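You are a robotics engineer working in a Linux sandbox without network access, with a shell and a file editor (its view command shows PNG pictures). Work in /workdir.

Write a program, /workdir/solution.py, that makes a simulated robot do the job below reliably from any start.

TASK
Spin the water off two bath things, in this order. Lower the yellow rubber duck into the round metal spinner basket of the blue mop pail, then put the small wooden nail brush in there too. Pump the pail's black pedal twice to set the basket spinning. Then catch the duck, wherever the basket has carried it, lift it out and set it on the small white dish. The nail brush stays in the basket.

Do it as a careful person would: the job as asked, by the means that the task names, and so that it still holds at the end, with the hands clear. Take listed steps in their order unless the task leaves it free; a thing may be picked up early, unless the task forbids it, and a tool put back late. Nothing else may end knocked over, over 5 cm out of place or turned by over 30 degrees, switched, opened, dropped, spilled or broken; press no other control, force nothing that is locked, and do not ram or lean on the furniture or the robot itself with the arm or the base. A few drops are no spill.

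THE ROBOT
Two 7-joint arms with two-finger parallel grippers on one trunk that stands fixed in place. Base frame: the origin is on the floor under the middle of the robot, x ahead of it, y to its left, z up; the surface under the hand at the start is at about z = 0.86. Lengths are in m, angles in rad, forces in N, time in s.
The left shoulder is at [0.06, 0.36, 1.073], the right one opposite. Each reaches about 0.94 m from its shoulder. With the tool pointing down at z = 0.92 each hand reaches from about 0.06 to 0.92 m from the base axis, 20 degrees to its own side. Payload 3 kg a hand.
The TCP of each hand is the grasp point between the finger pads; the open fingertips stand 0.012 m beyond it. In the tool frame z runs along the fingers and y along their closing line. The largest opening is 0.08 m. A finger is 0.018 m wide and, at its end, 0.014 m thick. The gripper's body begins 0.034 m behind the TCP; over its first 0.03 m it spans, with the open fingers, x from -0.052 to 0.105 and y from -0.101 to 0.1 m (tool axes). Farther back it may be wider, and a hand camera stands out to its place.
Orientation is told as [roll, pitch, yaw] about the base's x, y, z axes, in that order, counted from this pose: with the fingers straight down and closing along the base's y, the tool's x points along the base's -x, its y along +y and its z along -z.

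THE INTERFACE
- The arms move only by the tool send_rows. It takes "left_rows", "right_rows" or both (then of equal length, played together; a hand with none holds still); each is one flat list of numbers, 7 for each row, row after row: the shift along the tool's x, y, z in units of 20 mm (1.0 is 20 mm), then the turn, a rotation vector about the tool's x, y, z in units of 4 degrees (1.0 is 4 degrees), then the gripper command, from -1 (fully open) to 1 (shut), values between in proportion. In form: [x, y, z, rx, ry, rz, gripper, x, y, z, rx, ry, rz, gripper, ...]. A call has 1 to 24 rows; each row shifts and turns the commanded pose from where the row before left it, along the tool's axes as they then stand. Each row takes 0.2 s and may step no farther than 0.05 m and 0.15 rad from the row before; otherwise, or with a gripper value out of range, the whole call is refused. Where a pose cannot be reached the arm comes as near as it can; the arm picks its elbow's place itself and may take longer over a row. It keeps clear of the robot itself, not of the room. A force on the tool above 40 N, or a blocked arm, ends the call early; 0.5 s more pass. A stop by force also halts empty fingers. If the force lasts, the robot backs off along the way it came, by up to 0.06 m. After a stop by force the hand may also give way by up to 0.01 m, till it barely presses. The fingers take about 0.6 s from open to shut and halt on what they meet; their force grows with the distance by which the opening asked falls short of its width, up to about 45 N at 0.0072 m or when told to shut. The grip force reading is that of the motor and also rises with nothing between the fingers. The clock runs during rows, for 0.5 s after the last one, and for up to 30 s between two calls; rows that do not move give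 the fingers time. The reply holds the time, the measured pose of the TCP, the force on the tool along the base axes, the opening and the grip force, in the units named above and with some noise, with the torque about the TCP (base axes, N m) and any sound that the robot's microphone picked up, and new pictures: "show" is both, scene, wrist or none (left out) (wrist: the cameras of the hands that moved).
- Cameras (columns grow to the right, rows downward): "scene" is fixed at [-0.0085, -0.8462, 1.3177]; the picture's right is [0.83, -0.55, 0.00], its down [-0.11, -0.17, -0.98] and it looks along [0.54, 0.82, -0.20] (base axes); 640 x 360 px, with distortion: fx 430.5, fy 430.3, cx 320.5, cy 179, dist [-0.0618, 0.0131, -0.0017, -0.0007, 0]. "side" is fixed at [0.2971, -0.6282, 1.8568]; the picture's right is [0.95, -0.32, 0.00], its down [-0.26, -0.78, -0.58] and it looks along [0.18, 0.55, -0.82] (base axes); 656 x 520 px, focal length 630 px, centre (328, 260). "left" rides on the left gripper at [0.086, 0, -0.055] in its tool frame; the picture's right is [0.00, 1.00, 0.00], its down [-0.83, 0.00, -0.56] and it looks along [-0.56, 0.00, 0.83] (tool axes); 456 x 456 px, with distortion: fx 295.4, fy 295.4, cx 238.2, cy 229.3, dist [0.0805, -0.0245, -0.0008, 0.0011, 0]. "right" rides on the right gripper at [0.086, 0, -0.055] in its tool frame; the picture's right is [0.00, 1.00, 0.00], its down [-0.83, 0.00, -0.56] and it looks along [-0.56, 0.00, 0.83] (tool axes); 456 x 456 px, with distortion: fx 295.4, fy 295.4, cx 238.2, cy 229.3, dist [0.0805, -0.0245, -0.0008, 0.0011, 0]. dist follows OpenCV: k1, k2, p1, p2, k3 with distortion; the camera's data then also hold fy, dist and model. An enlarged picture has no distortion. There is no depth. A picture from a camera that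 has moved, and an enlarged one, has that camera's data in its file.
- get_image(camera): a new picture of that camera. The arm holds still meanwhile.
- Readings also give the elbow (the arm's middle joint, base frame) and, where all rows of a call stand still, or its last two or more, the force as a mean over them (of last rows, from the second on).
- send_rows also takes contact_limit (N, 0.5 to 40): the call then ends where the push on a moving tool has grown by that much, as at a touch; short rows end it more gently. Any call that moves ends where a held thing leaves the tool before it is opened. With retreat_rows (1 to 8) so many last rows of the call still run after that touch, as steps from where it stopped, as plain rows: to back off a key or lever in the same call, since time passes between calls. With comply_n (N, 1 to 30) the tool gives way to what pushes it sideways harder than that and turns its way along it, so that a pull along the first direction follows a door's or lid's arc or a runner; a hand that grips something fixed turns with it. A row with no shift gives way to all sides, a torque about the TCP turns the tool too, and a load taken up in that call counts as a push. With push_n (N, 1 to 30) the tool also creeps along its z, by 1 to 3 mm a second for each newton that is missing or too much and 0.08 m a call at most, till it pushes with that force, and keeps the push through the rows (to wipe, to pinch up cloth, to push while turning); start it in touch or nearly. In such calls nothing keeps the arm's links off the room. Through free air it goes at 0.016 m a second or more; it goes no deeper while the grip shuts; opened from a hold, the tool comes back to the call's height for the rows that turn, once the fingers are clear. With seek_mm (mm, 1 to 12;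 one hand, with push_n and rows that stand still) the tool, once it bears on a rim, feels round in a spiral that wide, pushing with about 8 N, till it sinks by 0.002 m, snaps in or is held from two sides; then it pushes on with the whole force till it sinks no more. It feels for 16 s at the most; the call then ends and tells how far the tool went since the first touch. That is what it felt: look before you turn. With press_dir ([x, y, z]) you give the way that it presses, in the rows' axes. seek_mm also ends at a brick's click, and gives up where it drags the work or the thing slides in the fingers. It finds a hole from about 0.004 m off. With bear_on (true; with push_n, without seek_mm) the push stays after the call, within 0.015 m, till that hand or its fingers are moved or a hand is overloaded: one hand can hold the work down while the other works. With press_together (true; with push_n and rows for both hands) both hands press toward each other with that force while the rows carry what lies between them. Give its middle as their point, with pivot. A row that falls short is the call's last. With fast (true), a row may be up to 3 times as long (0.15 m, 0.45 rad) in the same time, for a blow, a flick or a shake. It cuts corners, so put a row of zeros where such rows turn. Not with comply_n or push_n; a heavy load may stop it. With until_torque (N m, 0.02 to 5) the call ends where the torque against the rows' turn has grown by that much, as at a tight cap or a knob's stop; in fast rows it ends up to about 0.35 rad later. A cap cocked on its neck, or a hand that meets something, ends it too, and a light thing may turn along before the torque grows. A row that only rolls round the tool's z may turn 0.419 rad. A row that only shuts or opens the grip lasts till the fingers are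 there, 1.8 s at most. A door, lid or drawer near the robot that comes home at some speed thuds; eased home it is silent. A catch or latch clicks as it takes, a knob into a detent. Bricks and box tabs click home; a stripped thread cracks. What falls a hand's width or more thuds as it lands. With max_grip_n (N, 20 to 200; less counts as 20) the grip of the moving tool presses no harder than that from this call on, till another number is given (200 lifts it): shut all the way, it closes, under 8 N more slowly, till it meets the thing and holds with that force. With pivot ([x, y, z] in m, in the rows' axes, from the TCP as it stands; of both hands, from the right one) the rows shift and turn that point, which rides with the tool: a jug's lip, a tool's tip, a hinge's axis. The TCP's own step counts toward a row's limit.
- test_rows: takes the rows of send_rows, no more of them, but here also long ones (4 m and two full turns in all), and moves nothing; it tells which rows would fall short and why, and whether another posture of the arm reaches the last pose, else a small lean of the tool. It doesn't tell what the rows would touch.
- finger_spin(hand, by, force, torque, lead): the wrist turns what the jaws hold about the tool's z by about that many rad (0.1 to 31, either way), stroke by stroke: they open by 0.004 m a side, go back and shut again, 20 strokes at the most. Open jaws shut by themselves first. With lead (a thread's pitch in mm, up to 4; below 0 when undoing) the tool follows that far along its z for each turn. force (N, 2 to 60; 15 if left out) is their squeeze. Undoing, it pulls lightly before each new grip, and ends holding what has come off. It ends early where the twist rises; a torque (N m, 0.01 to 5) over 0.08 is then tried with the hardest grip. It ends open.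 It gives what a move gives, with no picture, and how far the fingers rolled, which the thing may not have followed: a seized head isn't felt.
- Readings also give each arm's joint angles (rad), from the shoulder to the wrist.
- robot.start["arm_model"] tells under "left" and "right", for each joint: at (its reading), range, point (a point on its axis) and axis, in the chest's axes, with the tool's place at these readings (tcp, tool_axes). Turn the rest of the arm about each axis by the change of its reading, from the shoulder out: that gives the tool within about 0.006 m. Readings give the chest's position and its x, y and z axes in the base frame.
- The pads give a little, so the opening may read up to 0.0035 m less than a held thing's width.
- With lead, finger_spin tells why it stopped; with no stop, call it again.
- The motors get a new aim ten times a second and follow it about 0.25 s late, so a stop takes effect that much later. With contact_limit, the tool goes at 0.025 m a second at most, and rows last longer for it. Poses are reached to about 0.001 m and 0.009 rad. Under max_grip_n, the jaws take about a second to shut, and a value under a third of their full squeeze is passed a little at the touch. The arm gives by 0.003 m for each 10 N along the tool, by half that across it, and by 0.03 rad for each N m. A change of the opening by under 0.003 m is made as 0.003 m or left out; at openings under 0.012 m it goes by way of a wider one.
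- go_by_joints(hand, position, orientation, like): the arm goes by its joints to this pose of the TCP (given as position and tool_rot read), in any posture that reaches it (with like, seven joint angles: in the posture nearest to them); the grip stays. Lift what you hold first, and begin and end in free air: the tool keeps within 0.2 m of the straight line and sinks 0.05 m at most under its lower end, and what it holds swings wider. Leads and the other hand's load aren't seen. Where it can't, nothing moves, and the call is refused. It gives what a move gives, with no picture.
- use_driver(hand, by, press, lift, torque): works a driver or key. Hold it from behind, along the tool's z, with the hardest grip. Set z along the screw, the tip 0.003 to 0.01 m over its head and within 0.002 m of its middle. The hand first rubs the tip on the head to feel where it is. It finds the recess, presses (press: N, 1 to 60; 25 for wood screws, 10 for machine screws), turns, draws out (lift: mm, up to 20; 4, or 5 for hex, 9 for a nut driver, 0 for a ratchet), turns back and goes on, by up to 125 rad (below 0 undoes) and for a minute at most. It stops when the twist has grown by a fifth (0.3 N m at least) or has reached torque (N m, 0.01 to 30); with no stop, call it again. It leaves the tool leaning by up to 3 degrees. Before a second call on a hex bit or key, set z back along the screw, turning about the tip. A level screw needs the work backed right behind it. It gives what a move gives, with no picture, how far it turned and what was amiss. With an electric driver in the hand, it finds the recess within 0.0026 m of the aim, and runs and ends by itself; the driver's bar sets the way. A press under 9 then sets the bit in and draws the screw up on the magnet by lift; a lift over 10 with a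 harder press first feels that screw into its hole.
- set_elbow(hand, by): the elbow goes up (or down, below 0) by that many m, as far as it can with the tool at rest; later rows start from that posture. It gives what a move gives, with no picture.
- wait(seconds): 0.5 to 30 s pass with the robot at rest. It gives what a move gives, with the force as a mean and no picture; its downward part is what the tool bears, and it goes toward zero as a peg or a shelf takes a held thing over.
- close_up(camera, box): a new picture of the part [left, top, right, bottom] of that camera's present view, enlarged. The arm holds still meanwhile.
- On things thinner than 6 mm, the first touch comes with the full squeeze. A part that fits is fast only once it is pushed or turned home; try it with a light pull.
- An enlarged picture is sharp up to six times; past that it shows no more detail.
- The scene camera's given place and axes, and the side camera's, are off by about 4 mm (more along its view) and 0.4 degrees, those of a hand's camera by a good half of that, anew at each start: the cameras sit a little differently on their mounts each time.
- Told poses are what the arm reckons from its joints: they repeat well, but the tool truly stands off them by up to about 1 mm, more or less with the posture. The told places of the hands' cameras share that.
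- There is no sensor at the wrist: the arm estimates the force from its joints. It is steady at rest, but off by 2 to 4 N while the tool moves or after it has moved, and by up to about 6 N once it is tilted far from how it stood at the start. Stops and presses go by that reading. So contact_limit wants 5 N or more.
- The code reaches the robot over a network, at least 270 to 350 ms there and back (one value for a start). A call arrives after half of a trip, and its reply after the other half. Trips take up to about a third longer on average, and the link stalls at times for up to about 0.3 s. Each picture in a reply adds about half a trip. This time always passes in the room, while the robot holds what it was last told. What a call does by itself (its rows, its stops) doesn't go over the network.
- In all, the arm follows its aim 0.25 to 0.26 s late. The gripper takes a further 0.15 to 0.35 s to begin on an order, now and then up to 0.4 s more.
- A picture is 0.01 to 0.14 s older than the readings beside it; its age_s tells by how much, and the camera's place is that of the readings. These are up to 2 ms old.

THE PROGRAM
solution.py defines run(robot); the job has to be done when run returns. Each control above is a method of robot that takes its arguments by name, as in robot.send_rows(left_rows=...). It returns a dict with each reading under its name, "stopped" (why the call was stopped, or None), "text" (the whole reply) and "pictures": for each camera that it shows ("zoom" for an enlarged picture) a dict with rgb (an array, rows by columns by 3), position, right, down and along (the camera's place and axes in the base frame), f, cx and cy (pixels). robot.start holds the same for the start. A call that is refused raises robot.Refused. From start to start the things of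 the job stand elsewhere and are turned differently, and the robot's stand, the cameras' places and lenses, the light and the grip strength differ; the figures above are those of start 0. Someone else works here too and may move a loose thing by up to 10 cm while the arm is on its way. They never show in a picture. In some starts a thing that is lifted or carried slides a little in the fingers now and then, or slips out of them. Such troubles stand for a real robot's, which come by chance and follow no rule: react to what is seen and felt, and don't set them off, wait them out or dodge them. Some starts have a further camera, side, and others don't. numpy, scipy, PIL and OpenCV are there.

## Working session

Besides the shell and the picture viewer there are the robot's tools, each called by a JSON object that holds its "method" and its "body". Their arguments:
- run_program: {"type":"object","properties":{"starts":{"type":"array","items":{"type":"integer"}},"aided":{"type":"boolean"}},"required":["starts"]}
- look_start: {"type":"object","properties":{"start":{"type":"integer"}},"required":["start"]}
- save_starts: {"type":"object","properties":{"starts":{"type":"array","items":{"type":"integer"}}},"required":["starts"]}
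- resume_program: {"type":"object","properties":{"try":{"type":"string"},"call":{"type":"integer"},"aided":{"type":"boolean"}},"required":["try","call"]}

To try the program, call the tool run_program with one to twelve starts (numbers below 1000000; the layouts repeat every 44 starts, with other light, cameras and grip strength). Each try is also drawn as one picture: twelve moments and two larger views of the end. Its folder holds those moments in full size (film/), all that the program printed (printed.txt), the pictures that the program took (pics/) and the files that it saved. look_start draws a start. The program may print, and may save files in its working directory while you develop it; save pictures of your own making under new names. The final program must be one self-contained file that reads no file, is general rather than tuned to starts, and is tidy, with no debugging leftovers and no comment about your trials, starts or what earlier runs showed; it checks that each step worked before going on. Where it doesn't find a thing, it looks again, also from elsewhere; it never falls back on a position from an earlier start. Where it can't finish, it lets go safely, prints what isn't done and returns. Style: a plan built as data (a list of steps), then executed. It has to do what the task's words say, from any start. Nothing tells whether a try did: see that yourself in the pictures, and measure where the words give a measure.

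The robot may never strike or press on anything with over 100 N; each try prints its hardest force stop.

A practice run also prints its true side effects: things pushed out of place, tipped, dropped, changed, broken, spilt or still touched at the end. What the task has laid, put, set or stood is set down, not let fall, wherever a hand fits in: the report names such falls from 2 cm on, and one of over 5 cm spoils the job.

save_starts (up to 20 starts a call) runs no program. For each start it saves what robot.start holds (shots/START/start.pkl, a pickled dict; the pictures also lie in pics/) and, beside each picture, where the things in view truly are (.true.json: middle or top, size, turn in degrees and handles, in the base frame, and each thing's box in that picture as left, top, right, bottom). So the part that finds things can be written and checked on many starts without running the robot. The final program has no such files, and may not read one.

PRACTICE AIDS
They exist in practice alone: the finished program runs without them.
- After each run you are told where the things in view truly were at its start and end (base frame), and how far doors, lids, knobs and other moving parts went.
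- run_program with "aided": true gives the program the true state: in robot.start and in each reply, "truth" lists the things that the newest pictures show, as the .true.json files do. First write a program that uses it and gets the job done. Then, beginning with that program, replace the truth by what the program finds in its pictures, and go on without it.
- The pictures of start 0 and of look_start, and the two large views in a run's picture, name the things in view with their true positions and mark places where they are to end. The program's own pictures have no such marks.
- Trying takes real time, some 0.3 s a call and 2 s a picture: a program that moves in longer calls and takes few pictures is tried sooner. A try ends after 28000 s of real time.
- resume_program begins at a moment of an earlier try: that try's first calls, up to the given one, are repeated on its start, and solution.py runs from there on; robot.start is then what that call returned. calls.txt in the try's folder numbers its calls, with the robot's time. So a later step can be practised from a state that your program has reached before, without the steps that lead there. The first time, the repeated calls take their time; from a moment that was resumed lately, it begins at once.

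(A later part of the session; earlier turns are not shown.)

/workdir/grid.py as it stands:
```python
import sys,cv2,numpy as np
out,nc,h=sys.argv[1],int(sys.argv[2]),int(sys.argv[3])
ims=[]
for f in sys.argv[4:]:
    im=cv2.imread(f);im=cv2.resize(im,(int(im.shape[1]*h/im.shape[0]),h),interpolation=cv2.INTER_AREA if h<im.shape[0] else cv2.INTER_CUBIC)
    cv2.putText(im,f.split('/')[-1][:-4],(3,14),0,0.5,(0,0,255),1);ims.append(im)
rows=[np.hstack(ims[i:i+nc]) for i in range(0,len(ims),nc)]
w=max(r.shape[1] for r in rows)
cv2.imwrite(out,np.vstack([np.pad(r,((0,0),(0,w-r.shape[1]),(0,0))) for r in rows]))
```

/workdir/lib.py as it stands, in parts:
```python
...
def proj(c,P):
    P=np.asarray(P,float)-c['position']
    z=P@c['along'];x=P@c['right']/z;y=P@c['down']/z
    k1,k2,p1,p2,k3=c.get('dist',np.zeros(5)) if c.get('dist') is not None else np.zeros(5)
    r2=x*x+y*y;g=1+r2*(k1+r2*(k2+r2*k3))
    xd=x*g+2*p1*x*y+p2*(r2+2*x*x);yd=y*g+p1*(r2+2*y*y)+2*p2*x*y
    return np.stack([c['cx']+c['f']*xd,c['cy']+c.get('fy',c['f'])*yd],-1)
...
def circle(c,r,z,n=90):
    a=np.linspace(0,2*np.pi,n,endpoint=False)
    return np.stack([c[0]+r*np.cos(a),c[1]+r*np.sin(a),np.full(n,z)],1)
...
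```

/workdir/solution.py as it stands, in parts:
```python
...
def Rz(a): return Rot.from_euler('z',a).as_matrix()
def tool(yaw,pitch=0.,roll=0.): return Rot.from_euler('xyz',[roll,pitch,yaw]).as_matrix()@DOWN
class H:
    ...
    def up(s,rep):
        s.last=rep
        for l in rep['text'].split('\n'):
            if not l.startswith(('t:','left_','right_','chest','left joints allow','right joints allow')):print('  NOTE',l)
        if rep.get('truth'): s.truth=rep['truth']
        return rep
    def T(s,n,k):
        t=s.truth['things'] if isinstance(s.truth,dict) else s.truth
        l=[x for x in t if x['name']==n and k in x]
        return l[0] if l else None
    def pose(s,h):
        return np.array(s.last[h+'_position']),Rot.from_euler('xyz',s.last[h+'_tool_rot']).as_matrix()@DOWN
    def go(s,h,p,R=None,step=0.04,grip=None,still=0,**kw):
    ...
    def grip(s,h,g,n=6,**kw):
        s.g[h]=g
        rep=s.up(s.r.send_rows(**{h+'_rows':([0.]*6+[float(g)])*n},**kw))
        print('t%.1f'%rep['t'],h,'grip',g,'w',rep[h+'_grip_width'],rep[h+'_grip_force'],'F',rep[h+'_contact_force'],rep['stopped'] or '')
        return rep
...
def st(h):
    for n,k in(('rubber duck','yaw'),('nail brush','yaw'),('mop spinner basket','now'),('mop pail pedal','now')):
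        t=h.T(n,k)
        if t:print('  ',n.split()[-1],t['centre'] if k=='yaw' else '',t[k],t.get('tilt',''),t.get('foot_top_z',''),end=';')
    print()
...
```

```bash
cd /workdir; cat base.txt > solution.py; cat >> solution.py <<'E'
def run(robot):
    h=H(robot);a='right'
    P=h.T('mop pail pedal','pivot');pv=np.array(P['pivot']);ax=np.array(P['axis']);out=np.cross(ax,Z)
    def tcp(deg,R):
        t=np.radians(12-deg);e=out*np.cos(t)+Z*np.sin(t);n=Z*np.cos(t)-out*np.sin(t)
        return pv+e*0.088+n*0.007-R[:,2]*0.012
    yaw=np.arctan2(-out[1],-out[0]);R=tool(yaw,-0.3)
    h.go(a,tcp(0,R)*[1,1,0]+Z*1.25+out*0.05,R,grip=1)
    h.go(a,tcp(-25,R))
    def look():
        r=h.up(robot.get_image(camera='scene'));p=h.T('mop pail pedal','now');b=h.T('mop spinner basket','now')
        print('    t',r.get('t'),'pedal',p['now'],p['pivot'],'basket',b['now'])
    for deg in (-6,-2,2,8,16,24,32,36,39,42,44):
        r=h.go(a,tcp(deg,R),step=0.005,still=2);look()
        if r['stopped']:break
    for deg in (30,15,-10):
        r=h.go(a,tcp(deg,R),step=0.01,still=2);look()
    print(robot.test_rows(right_rows=[0,0,-5,0,0,0,1, -30,0,0,0,0,0,1]))
    for n in (6,3):
        rows=[];p=h.pose(a)[0]
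        for deg in list(np.linspace(-10,39,n+1)[1:])+[39]+list(np.linspace(39,-10,4)[1:]):
            q=tcp(deg,R);rows+=list(R.T@(q-p)/0.02)+[0,0,0,1];p=q
        r=h.up(robot.send_rows(right_rows=[float(x) for x in rows],show='scene'));print('pump',n,r['t'],r['stopped'],h.T('mop spinner basket','now')['now'])
        for i in range(3):look()
        for i in range(6):
            r=h.up(robot.wait(seconds=1.5));print(r['t'],end='');look()
E
```

```text
(no output)
```

{"method": "run_program", "body": {"starts": [0], "aided": true}}

```text
start 0: the program crashed; ended at 9 s after 4 calls; force stops 0; side effects: none; picture: runs/010_start0/film.png
truly, at the start (base frame, m): rubber duck middle [0.445, 0.009, 0.898], turned 42.0 degrees; mop spinner basket top [0.53, -0.2, 0.978], turned 1.0 degrees; nail brush middle [0.465, 0.137, 0.877], turned -25.0 degrees; mop pail pedal middle [0.53, -0.417, 0.956], turned to -0.0 degrees (shut 0.0, open 42.0); tablet dish middle [0.58, 0.383, 0.867], turned -99.0 degrees; mop spinner basket middle [0.53, -0.2, 1.001], turned to 1.3 degrees (shut 0.0, open 360.0)
truly, at the end (base frame, m): rubber duck middle [0.445, 0.009, 0.898], turned 42.0 degrees; mop spinner basket top [0.53, -0.2, 0.978], turned 1.0 degrees; nail brush middle [0.465, 0.137, 0.877], turned -25.0 degrees; mop pail pedal middle [0.53, -0.417, 0.956], turned to -0.0 degrees (shut 0.0, open 42.0); tablet dish middle [0.58, 0.383, 0.867], turned -99.0 degrees; spin mop pail middle [0.53, -0.21, 0.98], turned 0.0 degrees; nail tip holder middle [0.725, -0.52, 0.868], turned -90.0 degrees; gel polish middle [0.72, -0.34, 0.895], turned -90.0 degrees; mop spinner basket middle [0.53, -0.2, 1.001], turned to 1.3 degrees (shut 0.0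, open 360.0); battery drawer middle [0.602, -0.4, 0.71], slid to 0.0 (shut 0.0, open 0.37); powder brush middle [0.7, -0.179, 0.875], turned -90.0 degrees; nail lamp button middle [0.875, -0.605, 0.953], slid to -0.0 (shut 0.0, open 0.004); polish mixer cup middle [0.89, -0.342, 0.923], turned to -0.0 degrees (shut 0.0, open 360.0); polish mixer middle [0.89, -0.34, 0.885], turned -90.0 degrees; nail lamp middle [0.891, -0.56, 0.905], turned -90.0 degrees; brush washer switch middle [0.832, -0.173, 0.896], slid to 0.0 (shut 0.0, open 0.014)
truly, parts that move: mop pail pedal turns from 0 (shut) to 42 (open) degrees: -0 at the start, -0 to -0 on the way, -0 at the end; mop spinner basket turns from 0 (shut) to 360 (open) degrees: 1.3 at the start, 1.3 to 1.3 on the way, 1.3 at the end; battery drawer slides from 0 (shut) to 370 (open) mm: 0 at the start, 0 to 0 on the way, 0 at the end; polish mixer cup turns from 0 (shut) to 360 (open) degrees: -0 at the start, -0 to -0 on the way, -0 at the end; nail lamp button slides from 0 (shut) to 4 (open) mm: -0 at the start, -0 to -0 on the way, -0 at the end; brush washer switch slides from 0 (shut) to 14 (open) mm: 0 at the start, 0 to 0 on the way, 0 at the end
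t3.1 right to [ 0.53   -0.5012  1.25  ] err [-0.8  0.2 -0.3] rot 0.43 F [1.7, 1.2, -1.0] w 0.0 34.6 
t5.4 right to [ 0.53   -0.4326  1.015 ] err [ 0.8 -1.9 -0.5] rot 0.25 F [0.3, -0.6, 1.6] w 0.0 34.3 
t7.9 right to [ 0.53   -0.4481  0.9903] err [-0.2 -0.   0.4] rot 0.0 F [1.6, 1.4, 0.9] w 0.0 34.5 
  NOTE taken
    t None pedal -0.0 [0.53, -0.363, 0.945] basket 1.3
Traceback (most recent call last):
  File "solution.py", line 74, in run
    r=h.go(a,tcp(deg,R),step=0.005,still=2);look()
  File "solution.py", line 22, in go
    p0,R0=s.pose(h);p=np.array(p,float)
          ~~~~~~^^^
  File "solution.py", line 20, in pose
    return np.array(s.last[h+'_position']),Rot.from_euler('xyz',s.last[h+'_tool_rot']).as_matrix()@DOWN
                    ~~~~~~^^^^^^^^^^^^^^^
KeyError: 'right_position'
```

```bash
cd /workdir; d=$(ls -d runs/* | tail -1); grep -v 'NOTE *$' $d/printed.txt | cut -c1-600 | head -48
```

```text
t3.1 right to [ 0.53   -0.5012  1.25  ] err [-0.8  0.2 -0.3] rot 0.43 F [1.7, 1.2, -1.0] w 0.0 34.6 
t5.4 right to [ 0.53   -0.4326  1.015 ] err [ 0.8 -1.9 -0.5] rot 0.25 F [0.3, -0.6, 1.6] w 0.0 34.3 
t7.9 right to [ 0.53   -0.4481  0.9903] err [-0.2 -0.   0.4] rot 0.0 F [1.6, 1.4, 0.9] w 0.0 34.5 
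  NOTE taken
    t None pedal -0.0 [0.53, -0.363, 0.945] basket 1.3
Traceback (most recent call last):
  File "solution.py", line 74, in run
    r=h.go(a,tcp(deg,R),step=0.005,still=2);look()
  File "solution.py", line 22, in go
    p0,R0=s.pose(h);p=np.array(p,float)
          ~~~~~~^^^
  File "solution.py", line 20, in pose
    return np.array(s.last[h+'_position']),Rot.from_euler('xyz',s.last[h+'_tool_rot']).as_matrix()@DOWN
                    ~~~~~~^^^^^^^^^^^^^^^
KeyError: 'right_position'
```

```bash
cd /workdir; for f in base.txt solution.py; do sed -i "s/^        s.last=rep$/        if 't' in rep:s.last=rep/; s/('t:','left_'/('taken','stops so','t:','left_'/" $f; done
```

```text
(no output)
```

{"method": "run_program", "body": {"starts": [0], "aided": true}}

```text
start 0: the program ran to its end; ended at 86 s after 63 calls; force stops 0; side effects: none; picture: runs/011_start0/film.png
truly, at the start (base frame, m): rubber duck middle [0.445, 0.009, 0.898], turned 42.0 degrees; mop spinner basket top [0.53, -0.2, 0.978], turned 1.0 degrees; nail brush middle [0.465, 0.137, 0.877], turned -25.0 degrees; mop pail pedal middle [0.53, -0.417, 0.956], turned to -0.0 degrees (shut 0.0, open 42.0); tablet dish middle [0.58, 0.383, 0.867], turned -99.0 degrees; mop spinner basket middle [0.53, -0.2, 1.001], turned to 1.3 degrees (shut 0.0, open 360.0)
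truly, at the end (base frame, m): rubber duck middle [0.445, 0.009, 0.898], turned 42.0 degrees; mop spinner basket top [0.529, -0.199, 0.978], turned 107.0 degrees; nail brush middle [0.465, 0.137, 0.877], turned -25.0 degrees; mop pail pedal middle [0.531, -0.416, 0.956], turned to -0.0 degrees (shut 0.0, open 42.0); tablet dish middle [0.58, 0.383, 0.867], turned -99.0 degrees; spin mop pail middle [0.529, -0.209, 0.98], turned 1.0 degrees; nail tip holder middle [0.725, -0.52, 0.868], turned -90.0 degrees; gel polish middle [0.72, -0.34, 0.895], turned -90.0 degrees; mop spinner basket middle [0.529, -0.199, 1.001], turned to 4785.9 degrees (shut 0.0, open 360.0); battery drawer middle [0.602, -0.4, 0.71], slid to 0.0 (shut 0.0, open 0.37); powder brush middle [0.7, -0.179, 0.875], turned -90.0 degrees; polish mixer cup middle [0.89, -0.342, 0.923], turned to -0.0 degrees (shut 0.0, open 360.0); nail lamp button middle [0.875, -0.605, 0.953], slid to -0.0 (shut 0.0, open 0.004); polish mixer middle [0.89, -0.34, 0.885], turned -90.0 degrees; nail lamp middle [0.891, -0.56, 0.905], turned -90.0 degrees; brush washer switch middle [0.832, -0.173, 0.896], slid to 0.0 (shut 0.0, open 0.014)
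truly, parts that move: mop pail pedal turns from 0 (shut) to 42 (open) degrees: -0 at the start, -0 to 42 on the way, -0 at the end; mop spinner basket turns from 0 (shut) to 360 (open) degrees: 1.3 at the start, 1.3 to 1340 on the way, 1340 at the end; battery drawer slides from 0 (shut) to 370 (open) mm: 0 at the start, 0 to 0 on the way, 0 at the end; polish mixer cup turns from 0 (shut) to 360 (open) degrees: -0 at the start, -0 to -0 on the way, -0 at the end; nail lamp button slides from 0 (shut) to 4 (open) mm: -0 at the start, -0 to -0 on the way, -0 at the end; mop spinner basket turns from 0 (shut) to 360 (open) degrees: 1340 at the start, 1340 to 2416.6 on the way, 2416.6 at the end; mop spinner basket turns from 0 (shut) to 360 (open) degrees: 3604.4 at the start, 3604.4 to 4785.9 on the way, 4785.9 at the end; brush washer switch slides from 0 (shut) to 14 (open) mm: 0 at the start, 0 to 0 on the way, 0 at the end
': 0, 'foot_top_z': [0.86, 0.876]}, {'name': 'mop spinner basket', 'centre': [0.53, -0.199, 1.001], 'moves': 'turns', 'axis': [0.0, 0.0, 1.0], 'pivot': [0.53, -0.199, 0.97], 'now': 1340.0, 'shut_open': [0.0, 360.0]}, {'name': 'battery drawer', 'centre': [0.602, -0.4, 0.71], 'handles': [[0.394, -0.4, 0.765]], 'moves': 'slides', 'axis': [-1.0, 0.0, 0.0], 'now': 0.0, 'shut_open': [0.0, 0.37]}, {'name': 'vitamin tablet', 'centre': [0.71, -0.645, 0.863], 'size': [0.016, 0.016, 0.007], 'yaw': -90.0, 'tilt': 0, 'foot_top_z': [0.86, 0.867]}, {'name': 'powder brush', 'centre': [0.7, -0.179, 0.875], 'size': [0.158, 0.03, 0.031], 'yaw': -90.0, 'tilt': 0, 'foot_top_z': [0.859, 0.891]}, {'name': 'vitamin tablet', 'centre': [0.71, -0.685, 0.863], 'size': [0.016, 0.016, 0.007], 'yaw': -90.0, 'tilt': 0, 'foot_top_z': [0.86, 0.867]}, {'name': 'polish mixer cup', 'centre':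 [0.89, -0.342, 0.923], 'moves': 'turns', 'axis': [0.0, 0.0, 1.0], 'pivot': [0.89, -0.342, 0.918], 'now': -0.0, 'shut_open': [0.0, 360.0]}, {'name': 'nail lamp button', 'centre': [0.875, -0.605, 0.953], 'handles': [[0.875, -0.605, 0.955]], 'moves': 'slides', 'axis': [0.0, 0.0, -1.0], 'now': -0.0, 'shut_open': [0.0, 0.004]}, {'name': 'polish mixer', 'centre': [0.89, -0.34, 0.885], 'size': [0.096, 0.096, 0.05], 'yaw': -90.0, 'tilt': 0, 'foot_top_z': [0.86, 0.91]}], 'pictures': {}}
pump 6 43.6 None 2112.1
    t None pedal -0.0 [0.53, -0.362, 0.945] basket 2246.1
    t None pedal -0.0 [0.53, -0.362, 0.945] basket 2331.4
    t None pedal -0.0 [0.53, -0.362, 0.945] basket 2385.4
48.0    t None pedal -0.0 [0.53, -0.362, 0.945] basket 2416.6
51.0    t None pedal -0.0 [0.53, -0.362, 0.945] basket 2416.6
54.1    t None pedal -0.0 [0.53, -0.362, 0.945] basket 2416.6
57.2    t None pedal -0.0 [0.53, -0.362, 0.945] basket 2416.6
60.2    t None pedal -0.0 [0.53, -0.362, 0.945] basket 2416.6
63.3    t None pedal -0.0 [0.53, -0.362, 0.945] basket 2416.6
pump 3 66.2 None 3604.4
    t None pedal -0.0 [0.531, -0.362, 0.945] basket 3965.2
    t None pedal -0.0 [0.531, -0.362, 0.945] basket 4232.4
    t None pedal -0.0 [0.531, -0.362, 0.945] basket 4430.4
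70.6    t None pedal -0.0 [0.531, -0.362, 0.945] basket 4785.9
73.6    t None pedal -0.0 [0.531, -0.362, 0.945] basket 4785.9
76.7    t None pedal -0.0 [0.531, -0.362, 0.945] basket 4785.9
79.7    t None pedal -0.0 [0.531, -0.362, 0.945] basket 4785.9
82.7    t None pedal -0.0 [0.531, -0.362, 0.945] basket 4785.9
85.7    t None pedal -0.0 [0.531, -0.362, 0.945] basket 4785.9
```

```bash
cd /workdir; d=$(ls -d runs/* | tail -1); grep -v 'NOTE *$' $d/printed.txt | cut -c1-600 | head -36
```

```text
t3.1 right to [ 0.53   -0.5012  1.25  ] err [-0.8  0.2 -0.3] rot 0.43 F [1.7, 1.2, -1.0] w 0.0 34.6 
t5.4 right to [ 0.53   -0.4326  1.015 ] err [ 0.8 -1.9 -0.5] rot 0.25 F [0.3, -0.6, 1.6] w 0.0 34.3 
t7.9 right to [ 0.53   -0.4481  0.9903] err [-0.1 -0.   0.3] rot 0.0 F [1.2, 1.4, 1.2] w 0.0 34.5 
    t None pedal -0.0 [0.53, -0.363, 0.945] basket 1.3
t10.2 right to [ 0.53   -0.4502  0.9845] err [0.2 0.4 0.4] rot 0.0 F [1.8, 0.1, 0.8] w 0.0 34.7 
    t None pedal -0.0 [0.53, -0.363, 0.945] basket 1.3
t12.6 right to [ 0.53   -0.452   0.9786] err [0.2 1.  1.9] rot 0.13 F [-1.0, 4.7, 7.5] w 0.0 34.1 
    t None pedal 2.4 [0.53, -0.363, 0.945] basket 58.7
t15.0 right to [ 0.53   -0.4538  0.9696] err [0.5 0.4 0.7] rot 0.13 F [-0.5, 6.1, 8.0] w 0.0 34.1 
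    t None pedal 8.6 [0.53, -0.363, 0.945] basket 221.1
t17.5 right to [ 0.53   -0.4548  0.9573] err [ 0.4 -0.3  1.2] rot 0.18 F [-0.2, 6.1, 10.8] w 0.0 34.5 
    t None pedal 15.5 [0.53, -0.363, 0.945] basket 450.3
t20.0 right to [ 0.53   -0.4541  0.945 ] err [ 0.3 -0.8  1.3] rot 0.36 F [2.0, 3.8, 11.9] w 0.0 34.6 
    t None pedal 22.7 [0.53, -0.363, 0.945] basket 683.6
t22.5 right to [ 0.53   -0.4516  0.9329] err [ 0.4 -1.4  2. ] rot 0.21 F [0.5, 1.6, 15.5] w 0.0 34.2 
    t None pedal 29.4 [0.53, -0.363, 0.945] basket 924.1
t24.9 right to [ 0.53   -0.4498  0.9271] err [ 0.2 -1.2  0.9] rot 0.11 F [-0.2, -2.3, 17.3] w 0.0 34.4 
    t None pedal 34.5 [0.53, -0.363, 0.945] basket 1114.4
t27.3 right to [ 0.53   -0.4481  0.9227] err [ 0.2 -0.9  0.7] rot 0.22 F [-0.9, -4.4, 17.8] w 0.0 35.0 
    t None pedal 38.1 [0.53, -0.363, 0.945] basket 1232.3
t29.6 right to [ 0.53   -0.4463  0.9185] err [-0.1 -0.8 -0.1] rot 0.0 F [-0.8, -6.8, 19.5] w 0.0 35.0 
    t None pedal 42.0 [0.53, -0.363, 0.945] basket 1336.1
t31.8 right to [ 0.53   -0.4449  0.9158] err [-0.1 -2.2  2.6] rot 0.23 F [-1.5, -10.2, 23.5] w 0.0 34.6 
    t None pedal 42.0 [0.53, -0.363, 0.945] basket 1340.0
t34.1 right to [ 0.53   -0.4524  0.9359] err [ 0.2  0.3 -4. ] rot 0.26 F [2.0, -11.0, 13.8] w 0.0 34.8 
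    t None pedal 31.6 [0.53, -0.363, 0.945] basket 1340.0
t36.7 right to [ 0.53   -0.4548  0.9588] err [-0.6  1.7 -2.7] rot 0.46 F [2.1, -6.3, 9.4] w 0.0 34.6 
    t None pedal 17.0 [0.53, -0.362, 0.945] basket 1340.0
t39.7 right to [ 0.53   -0.4455  0.9959] err [-0.8  3.  -4.1] rot 0.6 F [1.0, 0.8, -0.2] w 0.0 34.7 
    t None pedal -0.0 [0.53, -0.362, 0.945] basket 1340.0
{'stopped': None, 'text': 'right hand would fall short: row 2 (row 2: the arm would meet the other arm; short by 0.08 m and 0.0 rad; no clear posture reaches the last pose from here; it does with the tool turned by [0.367, 0.349, 0.105] rad about the base axes)', 'right hand would fall short': 'row 2 (row 2: the arm would meet the other arm; short by 0.08 m and 0.0 rad; no clear posture reaches the last pose from here; it does with the tool turned by [0.367, 0.349, 0.105] rad about the base axes)', 'truth': [{'name': 'rubber duck', 'centre': [0.445, 0.009, 0.898], 'size': [0.086, 0.068, 0.075]
pump 6 43.6 None 2112.1
    t None pedal -0.0 [0.53, -0.362, 0.945] basket 2246.1
    t None pedal -0.0 [0.53, -0.362, 0.945] basket 2331.4
    t None pedal -0.0 [0.53, -0.362, 0.945] basket 2385.4
48.0    t None pedal -0.0 [0.53, -0.362, 0.945] basket 2416.6
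```

```bash
cd /workdir; cat base.txt > solution.py; cat >> solution.py <<'E'
import io,contextlib
def load(h,a,C):
    h.go('left',[0.35,0.45,1.3],tool(0))
    for k in range(5):
        D=h.T('rubber duck','yaw');yaw=np.radians(D['yaw'])
        head=np.array(D['centre'])+Rz(yaw)@[0.0162,0,0];head[2]=0.86+0.0534
        h.go(a,h.pose(a)[0]*[1,1,0]+Z*1.21,grip=-1)
        h.go(a,head+Z*0.3,tool(yaw))
        h.go(a,head+Z*0.08,show='wrist')
        if h.T('rubber duck','yaw')['centre']!=D['centre']:continue
        h.go(a,head+Z*0.004,step=0.02,contact_limit=6,show='wrist')
        if h.T('rubber duck','yaw')['centre']!=D['centre']:continue
        h.grip(a,1,8,max_grip_n=20)
        r=h.go(a,head+Z*0.3,step=0.02)
        if not r['stopped']:break
        h.go(a,h.pose(a)[0]*[1,1,0]+Z*1.21,grip=-1,show='wrist')
    tgt=C+[-0.028,0,0.0574]
    h.go(a,tgt+Z*0.15,tool(0))
    h.go(a,tgt+Z*0.15+[0.028,0.026,0],tool(-np.pi/2+0.5));tgt=C+Rz(-np.pi/2+0.5)@[-0.018,0,0.0574]
    h.go(a,tgt+Z*0.15)
    h.go(a,tgt+Z*0.02,step=0.02,contact_limit=8)
    h.go(a,tgt,step=0.005,contact_limit=6)
    h.grip(a,-0.6,6)
    h.go(a,tgt+Z*0.18,show='wrist')
    for k in range(3):
        B=h.T('nail brush','yaw');yaw=np.radians(B['yaw'])%np.pi
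        g=np.array(B['centre'])+Rz(yaw)@[0.025,0,0];g[2]=0.86+0.034
        R=tool(yaw,0.3)
        h.go(a,[0.5,0,1.214],tool(0.8))
        h.go(a,g+Z*0.32,tool(yaw))
        h.go(a,g-R[:,2]*0.08,R)
        h.go(a,g,R,step=0.02,contact_limit=6,show='wrist')
        if h.T('nail brush','yaw')['centre']==B['centre']:break
        h.go(a,g+Z*0.3)
    h.grip(a,1,8,max_grip_n=25)
    h.go(a,g+Z*0.03,step=0.01)
    r=h.go(a,g+Z*0.32,tool(yaw))
    tgt=C+Rz(0.5)@[0.015,-0.03,0.058]
    h.go(a,tgt+Z*0.15,tool(0.5))
    h.go(a,tgt+Z*0.02,step=0.02,contact_limit=8)
    h.go(a,tgt-Z*0.004,step=0.002,contact_limit=5)
    h.grip(a,-0.15,6)
    h.go(a,tgt+Z*0.2,show='wrist')
def run(robot):
    h=H(robot);a='right'
    C=np.array(h.T('mop spinner basket','top')['top'])
    with contextlib.redirect_stdout(io.StringIO()):load(h,a,C)
    st(h)
    P=h.T('mop pail pedal','pivot');pv=np.array(P['pivot']);ax=np.array(P['axis']);out=np.cross(ax,Z)
    def tcp(deg,R):
        t=np.radians(12-deg);e=out*np.cos(t)+Z*np.sin(t);n=Z*np.cos(t)-out*np.sin(t)
        return pv+e*0.088+n*0.007-R[:,2]*0.012
    yaw=np.arctan2(-out[1],-out[0]);R=tool(yaw,-0.3)
    h.go(a,tcp(0,R)*[1,1,0]+Z*1.25+out*0.05,R,grip=1)
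    h.go(a,tcp(-10,R),step=0.02)
    h.go('left',[0.45,-0.05,1.25],tool(-0.9,0.1),show='wrist');st(h)
    for n in (16,10,6,4):
        rows=[];p=tcp(-10,R)
        for deg in (list(np.linspace(-10,41,n+1)[1:])+[41]+list(np.linspace(41,-10,4)[1:])+[-10])*2:
            q=tcp(deg,R);rows.append(list(R.T@(q-p)/0.02)+[0,0,0,1]);p=q
        b0=h.T('mop spinner basket','now')['now']
        for part in ([rows] if len(rows)<=24 else [rows[:len(rows)//2],rows[len(rows)//2:]]):
            r=h.up(robot.send_rows(right_rows=[float(x) for w in part for x in w]))
        print('pump',n,r['stopped'],end=' ')
        for i in range(3):
            r=h.up(robot.send_rows(left_rows=[0,0,0,0,0,0,-1],show='wrist'));print(r['t'],round(h.T('mop spinner basket','now')['now']-b0),end='; ')
        robot.wait(seconds=8);h.up(robot.get_image(camera='left'));print(round(h.T('mop spinner basket','now')['now']-b0));st(h)
E
```

```text
(no output)
```

{"method": "run_program", "body": {"starts": [44], "aided": true}}

```text
start 44: the program ran to its end; ended at 171 s after 55 calls; force stops 1, the hardest at 40 N; side effects: none; picture: runs/012_start44/film.png
truly, at the start (base frame, m): rubber duck middle [0.445, 0.009, 0.898], turned 42.0 degrees; mop spinner basket top [0.53, -0.2, 0.978], turned 1.0 degrees; nail brush middle [0.465, 0.137, 0.877], turned -25.0 degrees; mop pail pedal middle [0.53, -0.417, 0.956], turned to -0.0 degrees (shut 0.0, open 42.0); tablet dish middle [0.58, 0.383, 0.867], turned -99.0 degrees; mop spinner basket middle [0.53, -0.2, 1.001], turned to 1.3 degrees (shut 0.0, open 360.0); toothbrush button middle [0.708, 0.17, 0.945], slid to -0.0 (shut 0.0, open 0.004); toothbrush button middle [0.708, 0.1, 0.945], slid to -0.0 (shut 0.0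, open 0.004); electric toothbrush middle [0.725, 0.17, 0.966], turned -90.0 degrees; electric toothbrush middle [0.725, 0.1, 0.966], turned -90.0 degrees; spin mop pail middle [0.53, -0.21, 0.98], turned 0.0 degrees
truly, at the end (base frame, m): rubber duck middle [0.528, -0.258, 1.016], turned 98.0 degrees; mop spinner basket top [0.53, -0.201, 0.978], turned 161.0 degrees; nail brush middle [0.465, 0.137, 0.877], turned -25.0 degrees; mop pail pedal middle [0.532, -0.418, 0.956], turned to -0.0 degrees (shut 0.0, open 42.0); tablet dish middle [0.58, 0.383, 0.867], turned -99.0 degrees; spin mop pail middle [0.53, -0.211, 0.98], turned 0.0 degrees; nail tip holder middle [0.725, -0.52, 0.868], turned -90.0 degrees; gel polish middle [0.72, -0.34, 0.895], turned -90.0 degrees; mop spinner basket middle [0.53, -0.201, 1.001], turned to 8080.7 degrees (shut 0.0, open 360.0); battery drawer middle [0.602, -0.4, 0.71], slid to 0.0 (shut 0.0, open 0.37); powder brush middle [0.7, -0.179, 0.875], turned -90.0 degrees; nail lamp button middle [0.875, -0.605, 0.953], slid to -0.0 (shut 0.0, open 0.004); polish mixer cup middle [0.89, -0.342, 0.923], turned to -0.0 degrees (shut 0.0, open 360.0); polish mixer middle [0.89, -0.34, 0.885], turned -90.0 degrees; nail lamp middle [0.891, -0.56, 0.905], turned -90.0 degrees; small jug middle [0.548, -0.843, 0.908], turned -150.0 degrees
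truly, parts that move: mop pail pedal turns from 0 (shut) to 42 (open) degrees: -0 at the start, -0 to -0 on the way, -0 at the end; mop spinner basket turns from 0 (shut) to 360 (open) degrees: 1.3 at the start, 1.3 to 1.3 on the way, 1.3 at the end; toothbrush button slides from 0 (shut) to 4 (open) mm: -0 at the start, -0 to -0 on the way, -0 at the end; nail polish drawer slides from 0 (shut) to 370 (open) mm: 0 at the start, 0 to 0 on the way, 0 at the end; mop spinner basket turns from 0 (shut) to 360 (open) degrees: 1.5 at the start, 1.5 to 8080.7 on the way, 8080.7 at the end; brush washer switch slides from 0 (shut) to 14 (open) mm: 0 at the start, 0 to 0 on the way, 0 at the end; brush washer disc turns from 0 (shut) to 360 (open) degrees: -0 at the start, -0 to -0 on the way, -0 at the end; polish mixer cup turns from 0 (shut) to 360 (open) degrees: -0 at the start, -0 to -0 on the way, -0 at the end
   duck [0.509, -0.164, 1.016] -59.0 0 [0.978, 1.053];   brush [0.465, 0.137, 0.877] -25.0 0 [0.86, 0.894];   basket  1.7  ;   pedal  -0.0  ;
t83.2 right to [ 0.53   -0.5022  1.25  ] err [-0.5  0.1 -0.2] rot 0.26 F [-0.5, 0.0, -0.3] w 0.0 4.7 
t86.7 right to [ 0.53   -0.4465  0.9959] err [-0.7 -0.6 -0.5] rot 0.35 F [0.4, 1.2, 0.2] w 0.0 4.9 
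t90.9 left to [ 0.45 -0.05  1.25] err [-0.3  1.3  0.3] rot 0.13 F [-1.5, 0.7, 1.0] w 0.08 0.2 
   duck [0.509, -0.164, 1.016] -59.0 0 [0.978, 1.053];   brush [0.465, 0.137, 0.877] -25.0 0 [0.86, 0.894];   basket  1.7  ;   pedal  -0.0  ;
pump 16 None 102.3 1296; 103.5 1296; 104.7 1296; 1296
   duck [0.569, -0.217, 1.016] 157.0 0 [0.978, 1.053];   brush [0.465, 0.137, 0.877] -25.0 0 [0.86, 0.894];   basket  1298.2  ;   pedal  -0.0  ;
pump 10 None 123.8 1577; 125.0 1577; 126.2 1577; 1577
   duck [0.513, -0.162, 1.016] -66.0 0 [0.978, 1.053];   brush [0.465, 0.137, 0.877] -25.0 0 [0.86, 0.894];   basket  2875.5  ;   pedal  -0.0  ;
pump 6 None 141.9 1990; 143.1 2101; 144.3 2115; 2115
   duck [0.56, -0.152, 1.016] -113.0 0 [0.978, 1.053];   brush [0.465, 0.137, 0.877] -25.0 0 [0.86, 0.894];   basket  4990.3  ;   pedal  -0.0  ;
pump 4 None 159.3 2710; 160.5 2966; 161.7 3075; 3090
   duck [0.528, -0.258, 1.016] 98.0 0 [0.978, 1.053];   brush [0.465, 0.137, 0.877] -25.0 0 [0.86, 0.894];   basket  8080.7  ;   pedal  -0.0  ;
```

```bash
cd /workdir; d=$(ls -d runs/* | tail -1); python3 grid.py view/a.png 5 330 $(ls $d/pics/*right.png | tail -3) $(ls $d/pics/*left.png | tail -17)
```

```text
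(no output)
```

View /workdir/view/a.png

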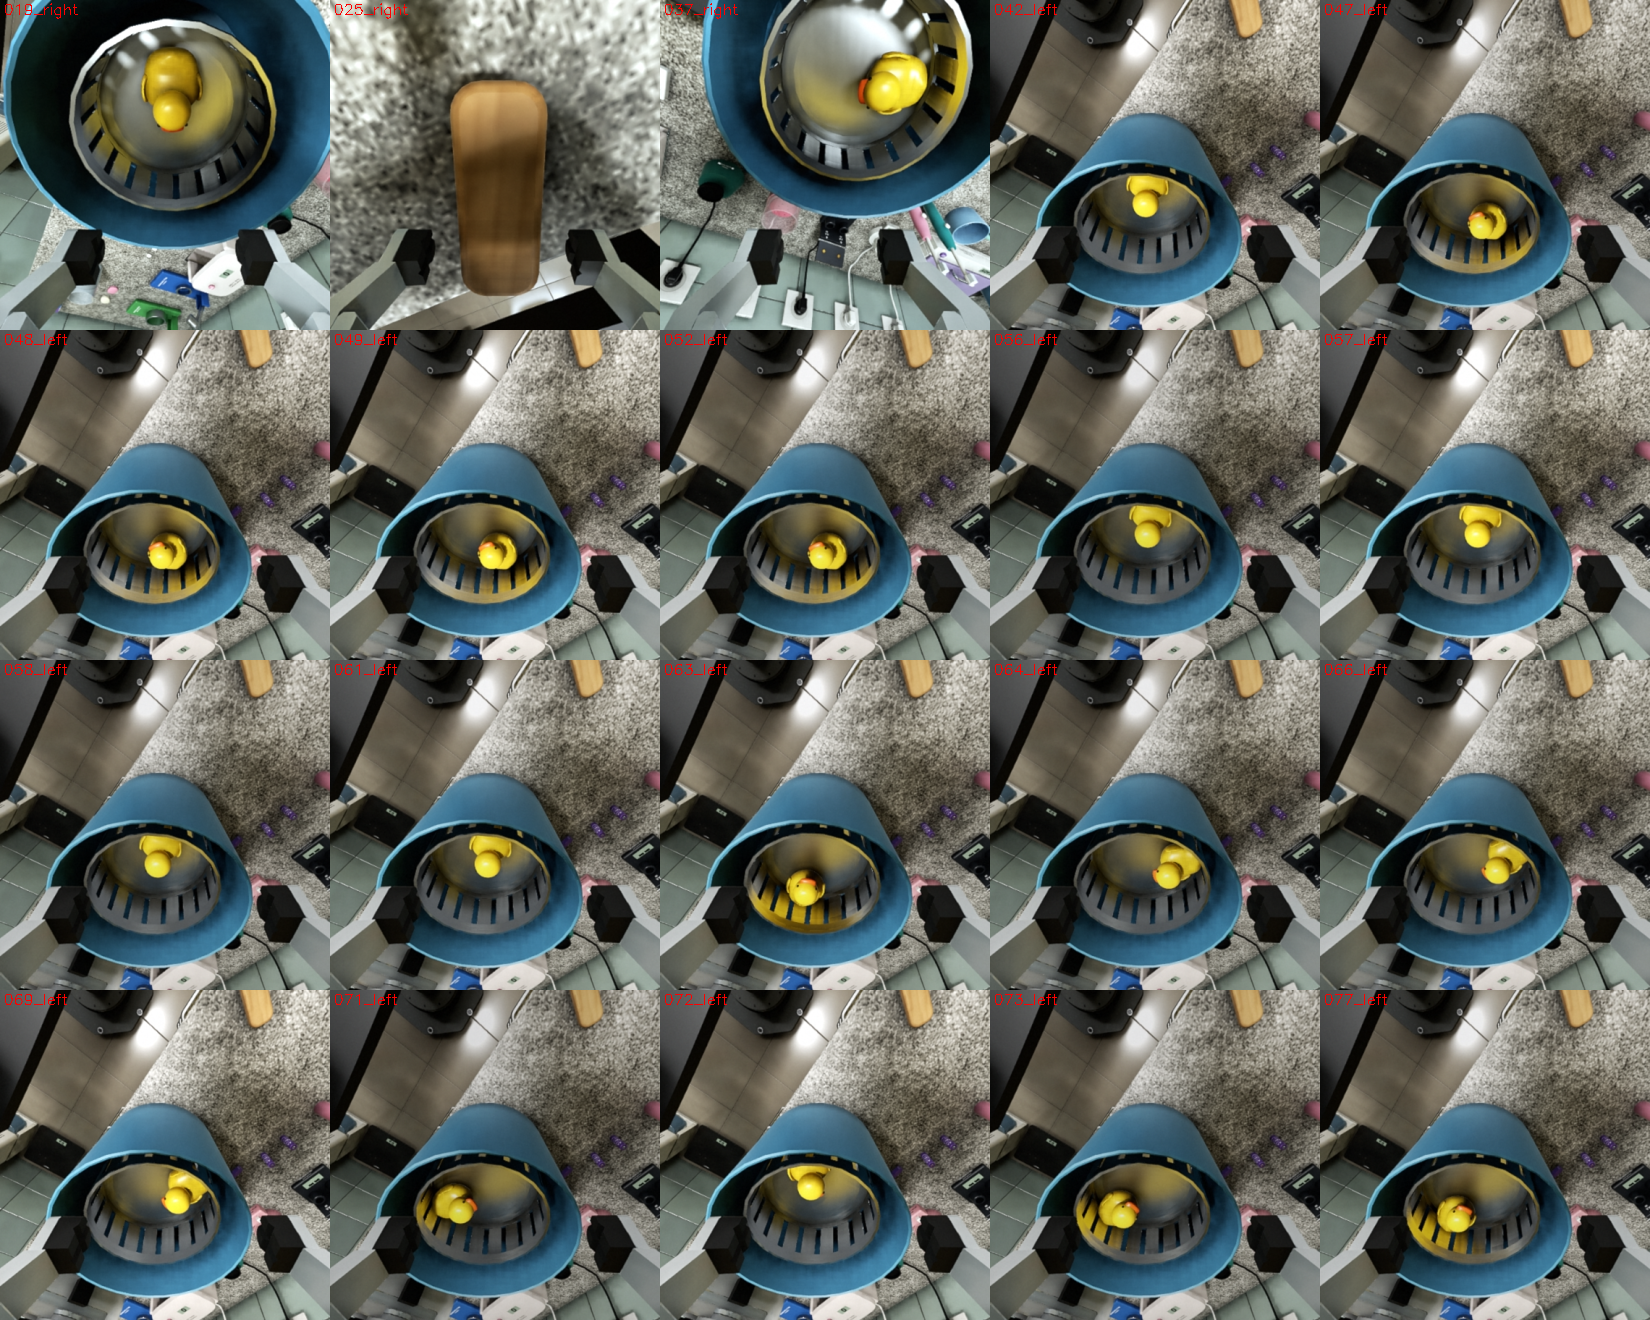

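```bash
cd /workdir; sed -n 14,30p runs/012_start44/calls.txt | tr '\n' ';'; python3 - <<'E'
s=open('solution.py').read()
s=s.replace("with contextlib.redirect_stdout(io.StringIO()):load(h,a,C)\n    st(h)","load(h,a,C)\n    st(h);return")
open('solution.py','w').write(s)
E
```

```text
14 43.1 s send_rows;15 46.9 s send_rows;16 50.5 s send_rows;17 52.8 s send_rows;18 56.8 s send_rows;19 60.4 s send_rows;20 62.0 s send_rows;21 64.4 s send_rows;22 68.5 s send_rows;23 74.5 s send_rows;24 76.1 s send_rows;25 78.7 s send_rows;26 80.7 s send_rows;27 83.2 s send_rows;28 86.7 s send_rows;29 90.9 s send_rows;30 96.1 s send_rows;
```

{"method": "run_program", "body": {"starts": [44], "aided": true}}

```text
start 44: the program ran to its end; ended at 81 s after 26 calls; force stops 1, the hardest at 40 N; side effects: nail brush was let fall 3 cm into its place; picture: runs/013_start44/film.png
truly, at the start (base frame, m): rubber duck middle [0.445, 0.009, 0.898], turned 42.0 degrees; mop spinner basket top [0.53, -0.2, 0.978], turned 1.0 degrees; nail brush middle [0.465, 0.137, 0.877], turned -25.0 degrees; mop pail pedal middle [0.53, -0.417, 0.956], turned to -0.0 degrees (shut 0.0, open 42.0); tablet dish middle [0.58, 0.383, 0.867], turned -99.0 degrees; mop spinner basket middle [0.53, -0.2, 1.001], turned to 1.3 degrees (shut 0.0, open 360.0); toothbrush button middle [0.708, 0.17, 0.945], slid to -0.0 (shut 0.0, open 0.004); toothbrush button middle [0.708, 0.1, 0.945], slid to -0.0 (shut 0.0, open 0.004); electric toothbrush middle [0.725, 0.17, 0.966], turned -90.0 degrees; electric toothbrush middle [0.725, 0.1, 0.966], turned -90.0 degrees; spin mop pail middle [0.53, -0.21, 0.98], turned 0.0 degrees
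truly, at the end (base frame, m): rubber duck middle [0.507, -0.162, 1.016], turned -58.0 degrees; mop spinner basket top [0.53, -0.201, 0.978], turned 2.0 degrees; nail brush middle [0.573, -0.234, 0.995], turned -136.0 degrees; mop pail pedal middle [0.53, -0.418, 0.956], turned to -0.0 degrees (shut 0.0, open 42.0); tablet dish middle [0.58, 0.383, 0.867], turned -99.0 degrees; mop spinner basket middle [0.53, -0.201, 1.001], turned to 2.0 degrees (shut 0.0, open 360.0); spin mop pail middle [0.53, -0.211, 0.98], turned 0.0 degrees; powder brush middle [0.7, -0.179, 0.875], turned -90.0 degrees; gel polish middle [0.72, -0.34, 0.895], turned -90.0 degrees; rechargeable battery middle [0.72, -0.045, 0.884], turned -90.0 degrees; brush washer switch middle [0.832, -0.173, 0.896], slid to 0.0 (shut 0.0, open 0.014); rechargeable battery middle [0.72, 0.01, 0.884], turned -90.0 degrees
truly, parts that move: mop pail pedal turns from 0 (shut) to 42 (open) degrees: -0 at the start, -0 to -0 on the way, -0 at the end; mop spinner basket turns from 0 (shut) to 360 (open) degrees: 1.3 at the start, 1.3 to 1.3 on the way, 1.3 at the end; toothbrush button slides from 0 (shut) to 4 (open) mm: -0 at the start, -0 to -0 on the way, -0 at the end; nail polish drawer slides from 0 (shut) to 370 (open) mm: 0 at the start, 0 to 0 on the way, 0 at the end; mop spinner basket turns from 0 (shut) to 360 (open) degrees: 1.5 at the start, 1.5 to 2 on the way, 2 at the end; brush washer switch slides from 0 (shut) to 14 (open) mm: 0 at the start, 0 to 0 on the way, 0 at the end; brush washer disc turns from 0 (shut) to 360 (open) degrees: -0 at the start, -0 to -0 on the way, -0 at the end; polish mixer cup turns from 0 (shut) to 360 (open) degrees: -0 at the start, -0 to -0 on the way,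 -0 at the end
174] err [-0.6  1.5  0.6] rot 0.0 F [-0.5, 0.4, -0.5] w 0.08 0.1 
t21.4 right grip 1 w 0.042 18.4 F [-0.6, 0.4, -0.5] 
t25.2 right to [0.457  0.0198 1.2134] err [ 0.2 -0.4 -0.5] rot 0.11 F [-0.1, 1.3, -1.5] w 0.042 18.4 
t27.4 right to [ 0.502  -0.2     1.1854] err [-0.8  1.1 -0.2] rot 0.32 F [-0.3, 1.1, 1.0] w 0.042 18.8 
t29.8 right to [ 0.53   -0.174   1.1854] err [ 0.  -0.6 -0.1] rot 0.26 F [-1.1, 2.2, -2.0] w 0.042 18.5 
t30.9 right to [ 0.5214 -0.1842  1.1854] err [1. 0. 0.] rot 0.63 F [-1.2, 0.8, -1.6] w 0.042 18.6 
t36.9 right to [ 0.5214 -0.1842  1.0554] err [-0.2 -0.5  0.4] rot 0.16 F [0.4, 1.4, -1.8] w 0.042 18.6 
t38.7 right to [ 0.5214 -0.1842  1.0354] err [-0.6  0.7  0.4] rot 0.13 F [-0.6, 0.5, 0.9] w 0.042 18.3 
t41.2 right grip -0.6 w 0.064 0.1 F [1.0, 0.4, -0.8] 
t43.1 right to [ 0.5214 -0.1842  1.2154] err [-0.8 -0.5  0.2] rot 0.11 F [-1.3, 2.5, -0.6] w 0.064 0.0 
t46.9 right to [0.5   0.    1.214] err [ 0.3 -0.  -0.4] rot 0.6 F [-0.2, 1.1, 0.0] w 0.064 0.0 
t50.5 right to [0.4423 0.1476 1.214 ] err [ 1.  -0.1  0.7] rot 0.06 F [-0.8, 1.1, 0.3] w 0.064 0.1 
t52.8 right to [0.4209 0.1576 0.9704] err [-1.   1.  -0.3] rot 0.29 F [-0.7, 1.2, 0.3] w 0.064 0.1 
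t56.8 right to [0.4423 0.1476 0.894 ] err [-0.4  0.2  0.1] rot 0.34 F [-0.7, 0.5, -0.3] w 0.064 0.0 
t60.4 right grip 1 w 0.0353 24.3 F [-1.4, 0.8, -0.7] 
t61.8 right to [0.4423 0.1476 0.924 ] err [-0.3 -0.1  0.1] rot 0.0 F [-1.4, 1.0, -2.5] w 0.0353 24.7 
t64.2 right to [0.4423 0.1476 1.214 ] err [-0.   1.3 -0.3] rot 0.16 F [0.3, 0.8, -0.6] w 0.0353 25.0 
t68.3 right to [ 0.5575 -0.2191  1.186 ] err [-1.5 -0.7  0.2] rot 0.44 F [-0.8, 1.8, -1.5] w 0.0353 25.5 
t74.3 right to [ 0.5575 -0.2191  1.056 ] err [0.4 0.5 0.4] rot 0.23 F [-2.7, 1.8, 0.6] w 0.0353 24.9 
  NOTE stopped in row 4 (right hand): the force on the tool changed by as much as was asked; the commanded pose now lies on the row's line, as far along as the tool got
t75.9 right to [ 0.5575 -0.2191  1.032 ] err [ 0.3  1.  23.1] rot 0.42 F [-2.3, 2.0, 0.0] w 0.0353 25.0 stopped in row 4 (right hand): the force on the tool changed by as much as was asked; the commanded pose now lies on the row's line, as far along as the tool got
t78.3 right grip -0.15 w 0.0462 0.1 F [-2.2, 1.8, 0.1] 
t80.2 right to [ 0.5575 -0.2191  1.236 ] err [-0.5 -1.2 -0.7] rot 0.23 F [-0.2, 1.9, -0.6] w 0.0462 0.0 
   duck [0.507, -0.162, 1.016] -58.0 0 [0.978, 1.053];   brush [0.573, -0.234, 0.995] -136.0 77 [0.974, 1.017];   basket  2.0  ;   pedal  -0.0  ;
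```

```bash
cd /workdir; head -9 runs/013_start44/printed.txt | cut -c1-260; cat > t7.py <<'E'
from lib import *
from scipy.optimize import least_squares
# triangulate room features (shelf, cabinets, wall) by hand-picked overlay
ims=[]
for s in (29,6):
    d,t=load(s);c=d['pictures']['scene'];b=np.array(t['basket']['top']);ax=np.array(t['pedal']['axis']);lat=np.cross([0,0,1],ax)
    im=cv2.resize(c['rgb'][:,:,::-1],None,fx=1.4,fy=1.4,interpolation=cv2.INTER_CUBIC)
    for (u,z,col) in [(0.47,0.86,(0,0,255)),(-0.13,0.86,(0,0,255)),(0.47,1.26,(0,255,0)),(0.37,1.27,(255,0,255)),(0.17,1.5,(255,255,0))]:
        P=b*[1,1,0]+ax*u+np.array([0,0,z])+np.linspace(-0.5,1.1,33)[:,None]*lat
        for q in proj(c,P)*1.4:cv2.circle(im,(int(q[0]),int(q[1])),2,col,-1)
    ims.append(im)
d,t=load(18);c=d['pictures']['scene'];b=np.array(t['basket']['top']);ax=np.array(t['pedal']['axis']);lat=np.cross([0,0,1],ax)
im=cv2.resize(c['rgb'][:,:,::-1],None,fx=1.4,fy=1.4,interpolation=cv2.INTER_CUBIC)
for (u,z,col) in [(0.47,0.86,(0,0,255)),(-0.13,0.86,(0,0,255)),(0.47,1.26,(0,255,0)),(0.37,1.27,(255,0,255)),(0.17,1.5,(255,255,0))]:
    P=b*[1,1,0]+ax*u+np.array([0,0,z])+np.linspace(-0.5,1.1,33)[:,None]*lat
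    for q in proj(c,P)*1.4:cv2.circle(im,(int(q[0]),int(q[1])),2,col,-1)
ims.append(im)
d,t=load(0);c=d['pictures']['scene'];b=np.array(t['basket']['top']);ax=np.array(t['pedal']['axis']);lat=np.cross([0,0,1],ax)
im=cv2.resize(c['rgb'][:,:,::-1],None,fx=1.4,fy=1.4,interpolation=cv2.INTER_CUBIC)
for (u,z,col) in [(0.47,0.86,(0,0,255)),(-0.13,0.86,(0,0,255)),(0.47,1.26,(0,255,0)),(0.37,1.27,(255,0,255)),(0.17,1.5,(255,255,0))]:
    P=b*[1,1,0]+ax*u+np.array([0,0,z])+np.linspace(-0.5,1.1,33)[:,None]*lat
    for q in proj(c,P)*1.4:cv2.circle(im,(int(q[0]),int(q[1])),2,col,-1)
ims.append(im)
cv2.imwrite('view/a.png',np.vstack([np.hstack(ims[:2]),np.hstack(ims[2:])]))
E
python3 t7.py
```

```text
t3.3 left to [0.35 0.45 1.3 ] err [ 0.7 -0.7  0.6] rot 0.0 F [-2.0, -1.1, 1.6] w 0.08 0.0 
t4.9 right to [ 0.477  -0.2899  1.21  ] err [-0.2  0.5 -0.8] rot 0.0 F [0.2, 1.2, 1.1] w 0.08 0.1 
t8.1 right to [0.457  0.0198 1.2134] err [ 0.2 -1.6  0.4] rot 0.11 F [-0.6, 2.2, 0.6] w 0.08 0.1 
  NOTE stopped in row 6 (right hand): the force on the tool passed its limit at 40 N (the readings are from after the stop); the commanded pose is now the measured one
t10.1 right to [0.457  0.0198 0.9934] err [ 0.3 -1.1 62.8] rot 0.24 F [-0.6, 1.3, -0.5] w 0.08 0.0 stopped in row 6 (right hand): the force on the tool passed its limit at 40 N (the readings are from after the stop); the commanded pose is now the measured one
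t17.4 right to [0.457  0.0198 0.9174] err [-0.6  1.5  0.6] rot 0.0 F [-0.5, 0.4, -0.5] w 0.08 0.1 
t21.4 right grip 1 w 0.042 18.4 F [-0.6, 0.4, -0.5] 
t25.2 right to [0.457  0.0198 1.2134] err [ 0.2 -0.4 -0.5] rot 0.11 F [-0.1, 1.3, -1.5] w 0.042 18.4 
t27.4 right to [ 0.502  -0.2     1.1854] err [-0.8  1.1 -0.2] rot 0.32 F [-0.3, 1.1, 1.0] w 0.042 18.8 
```

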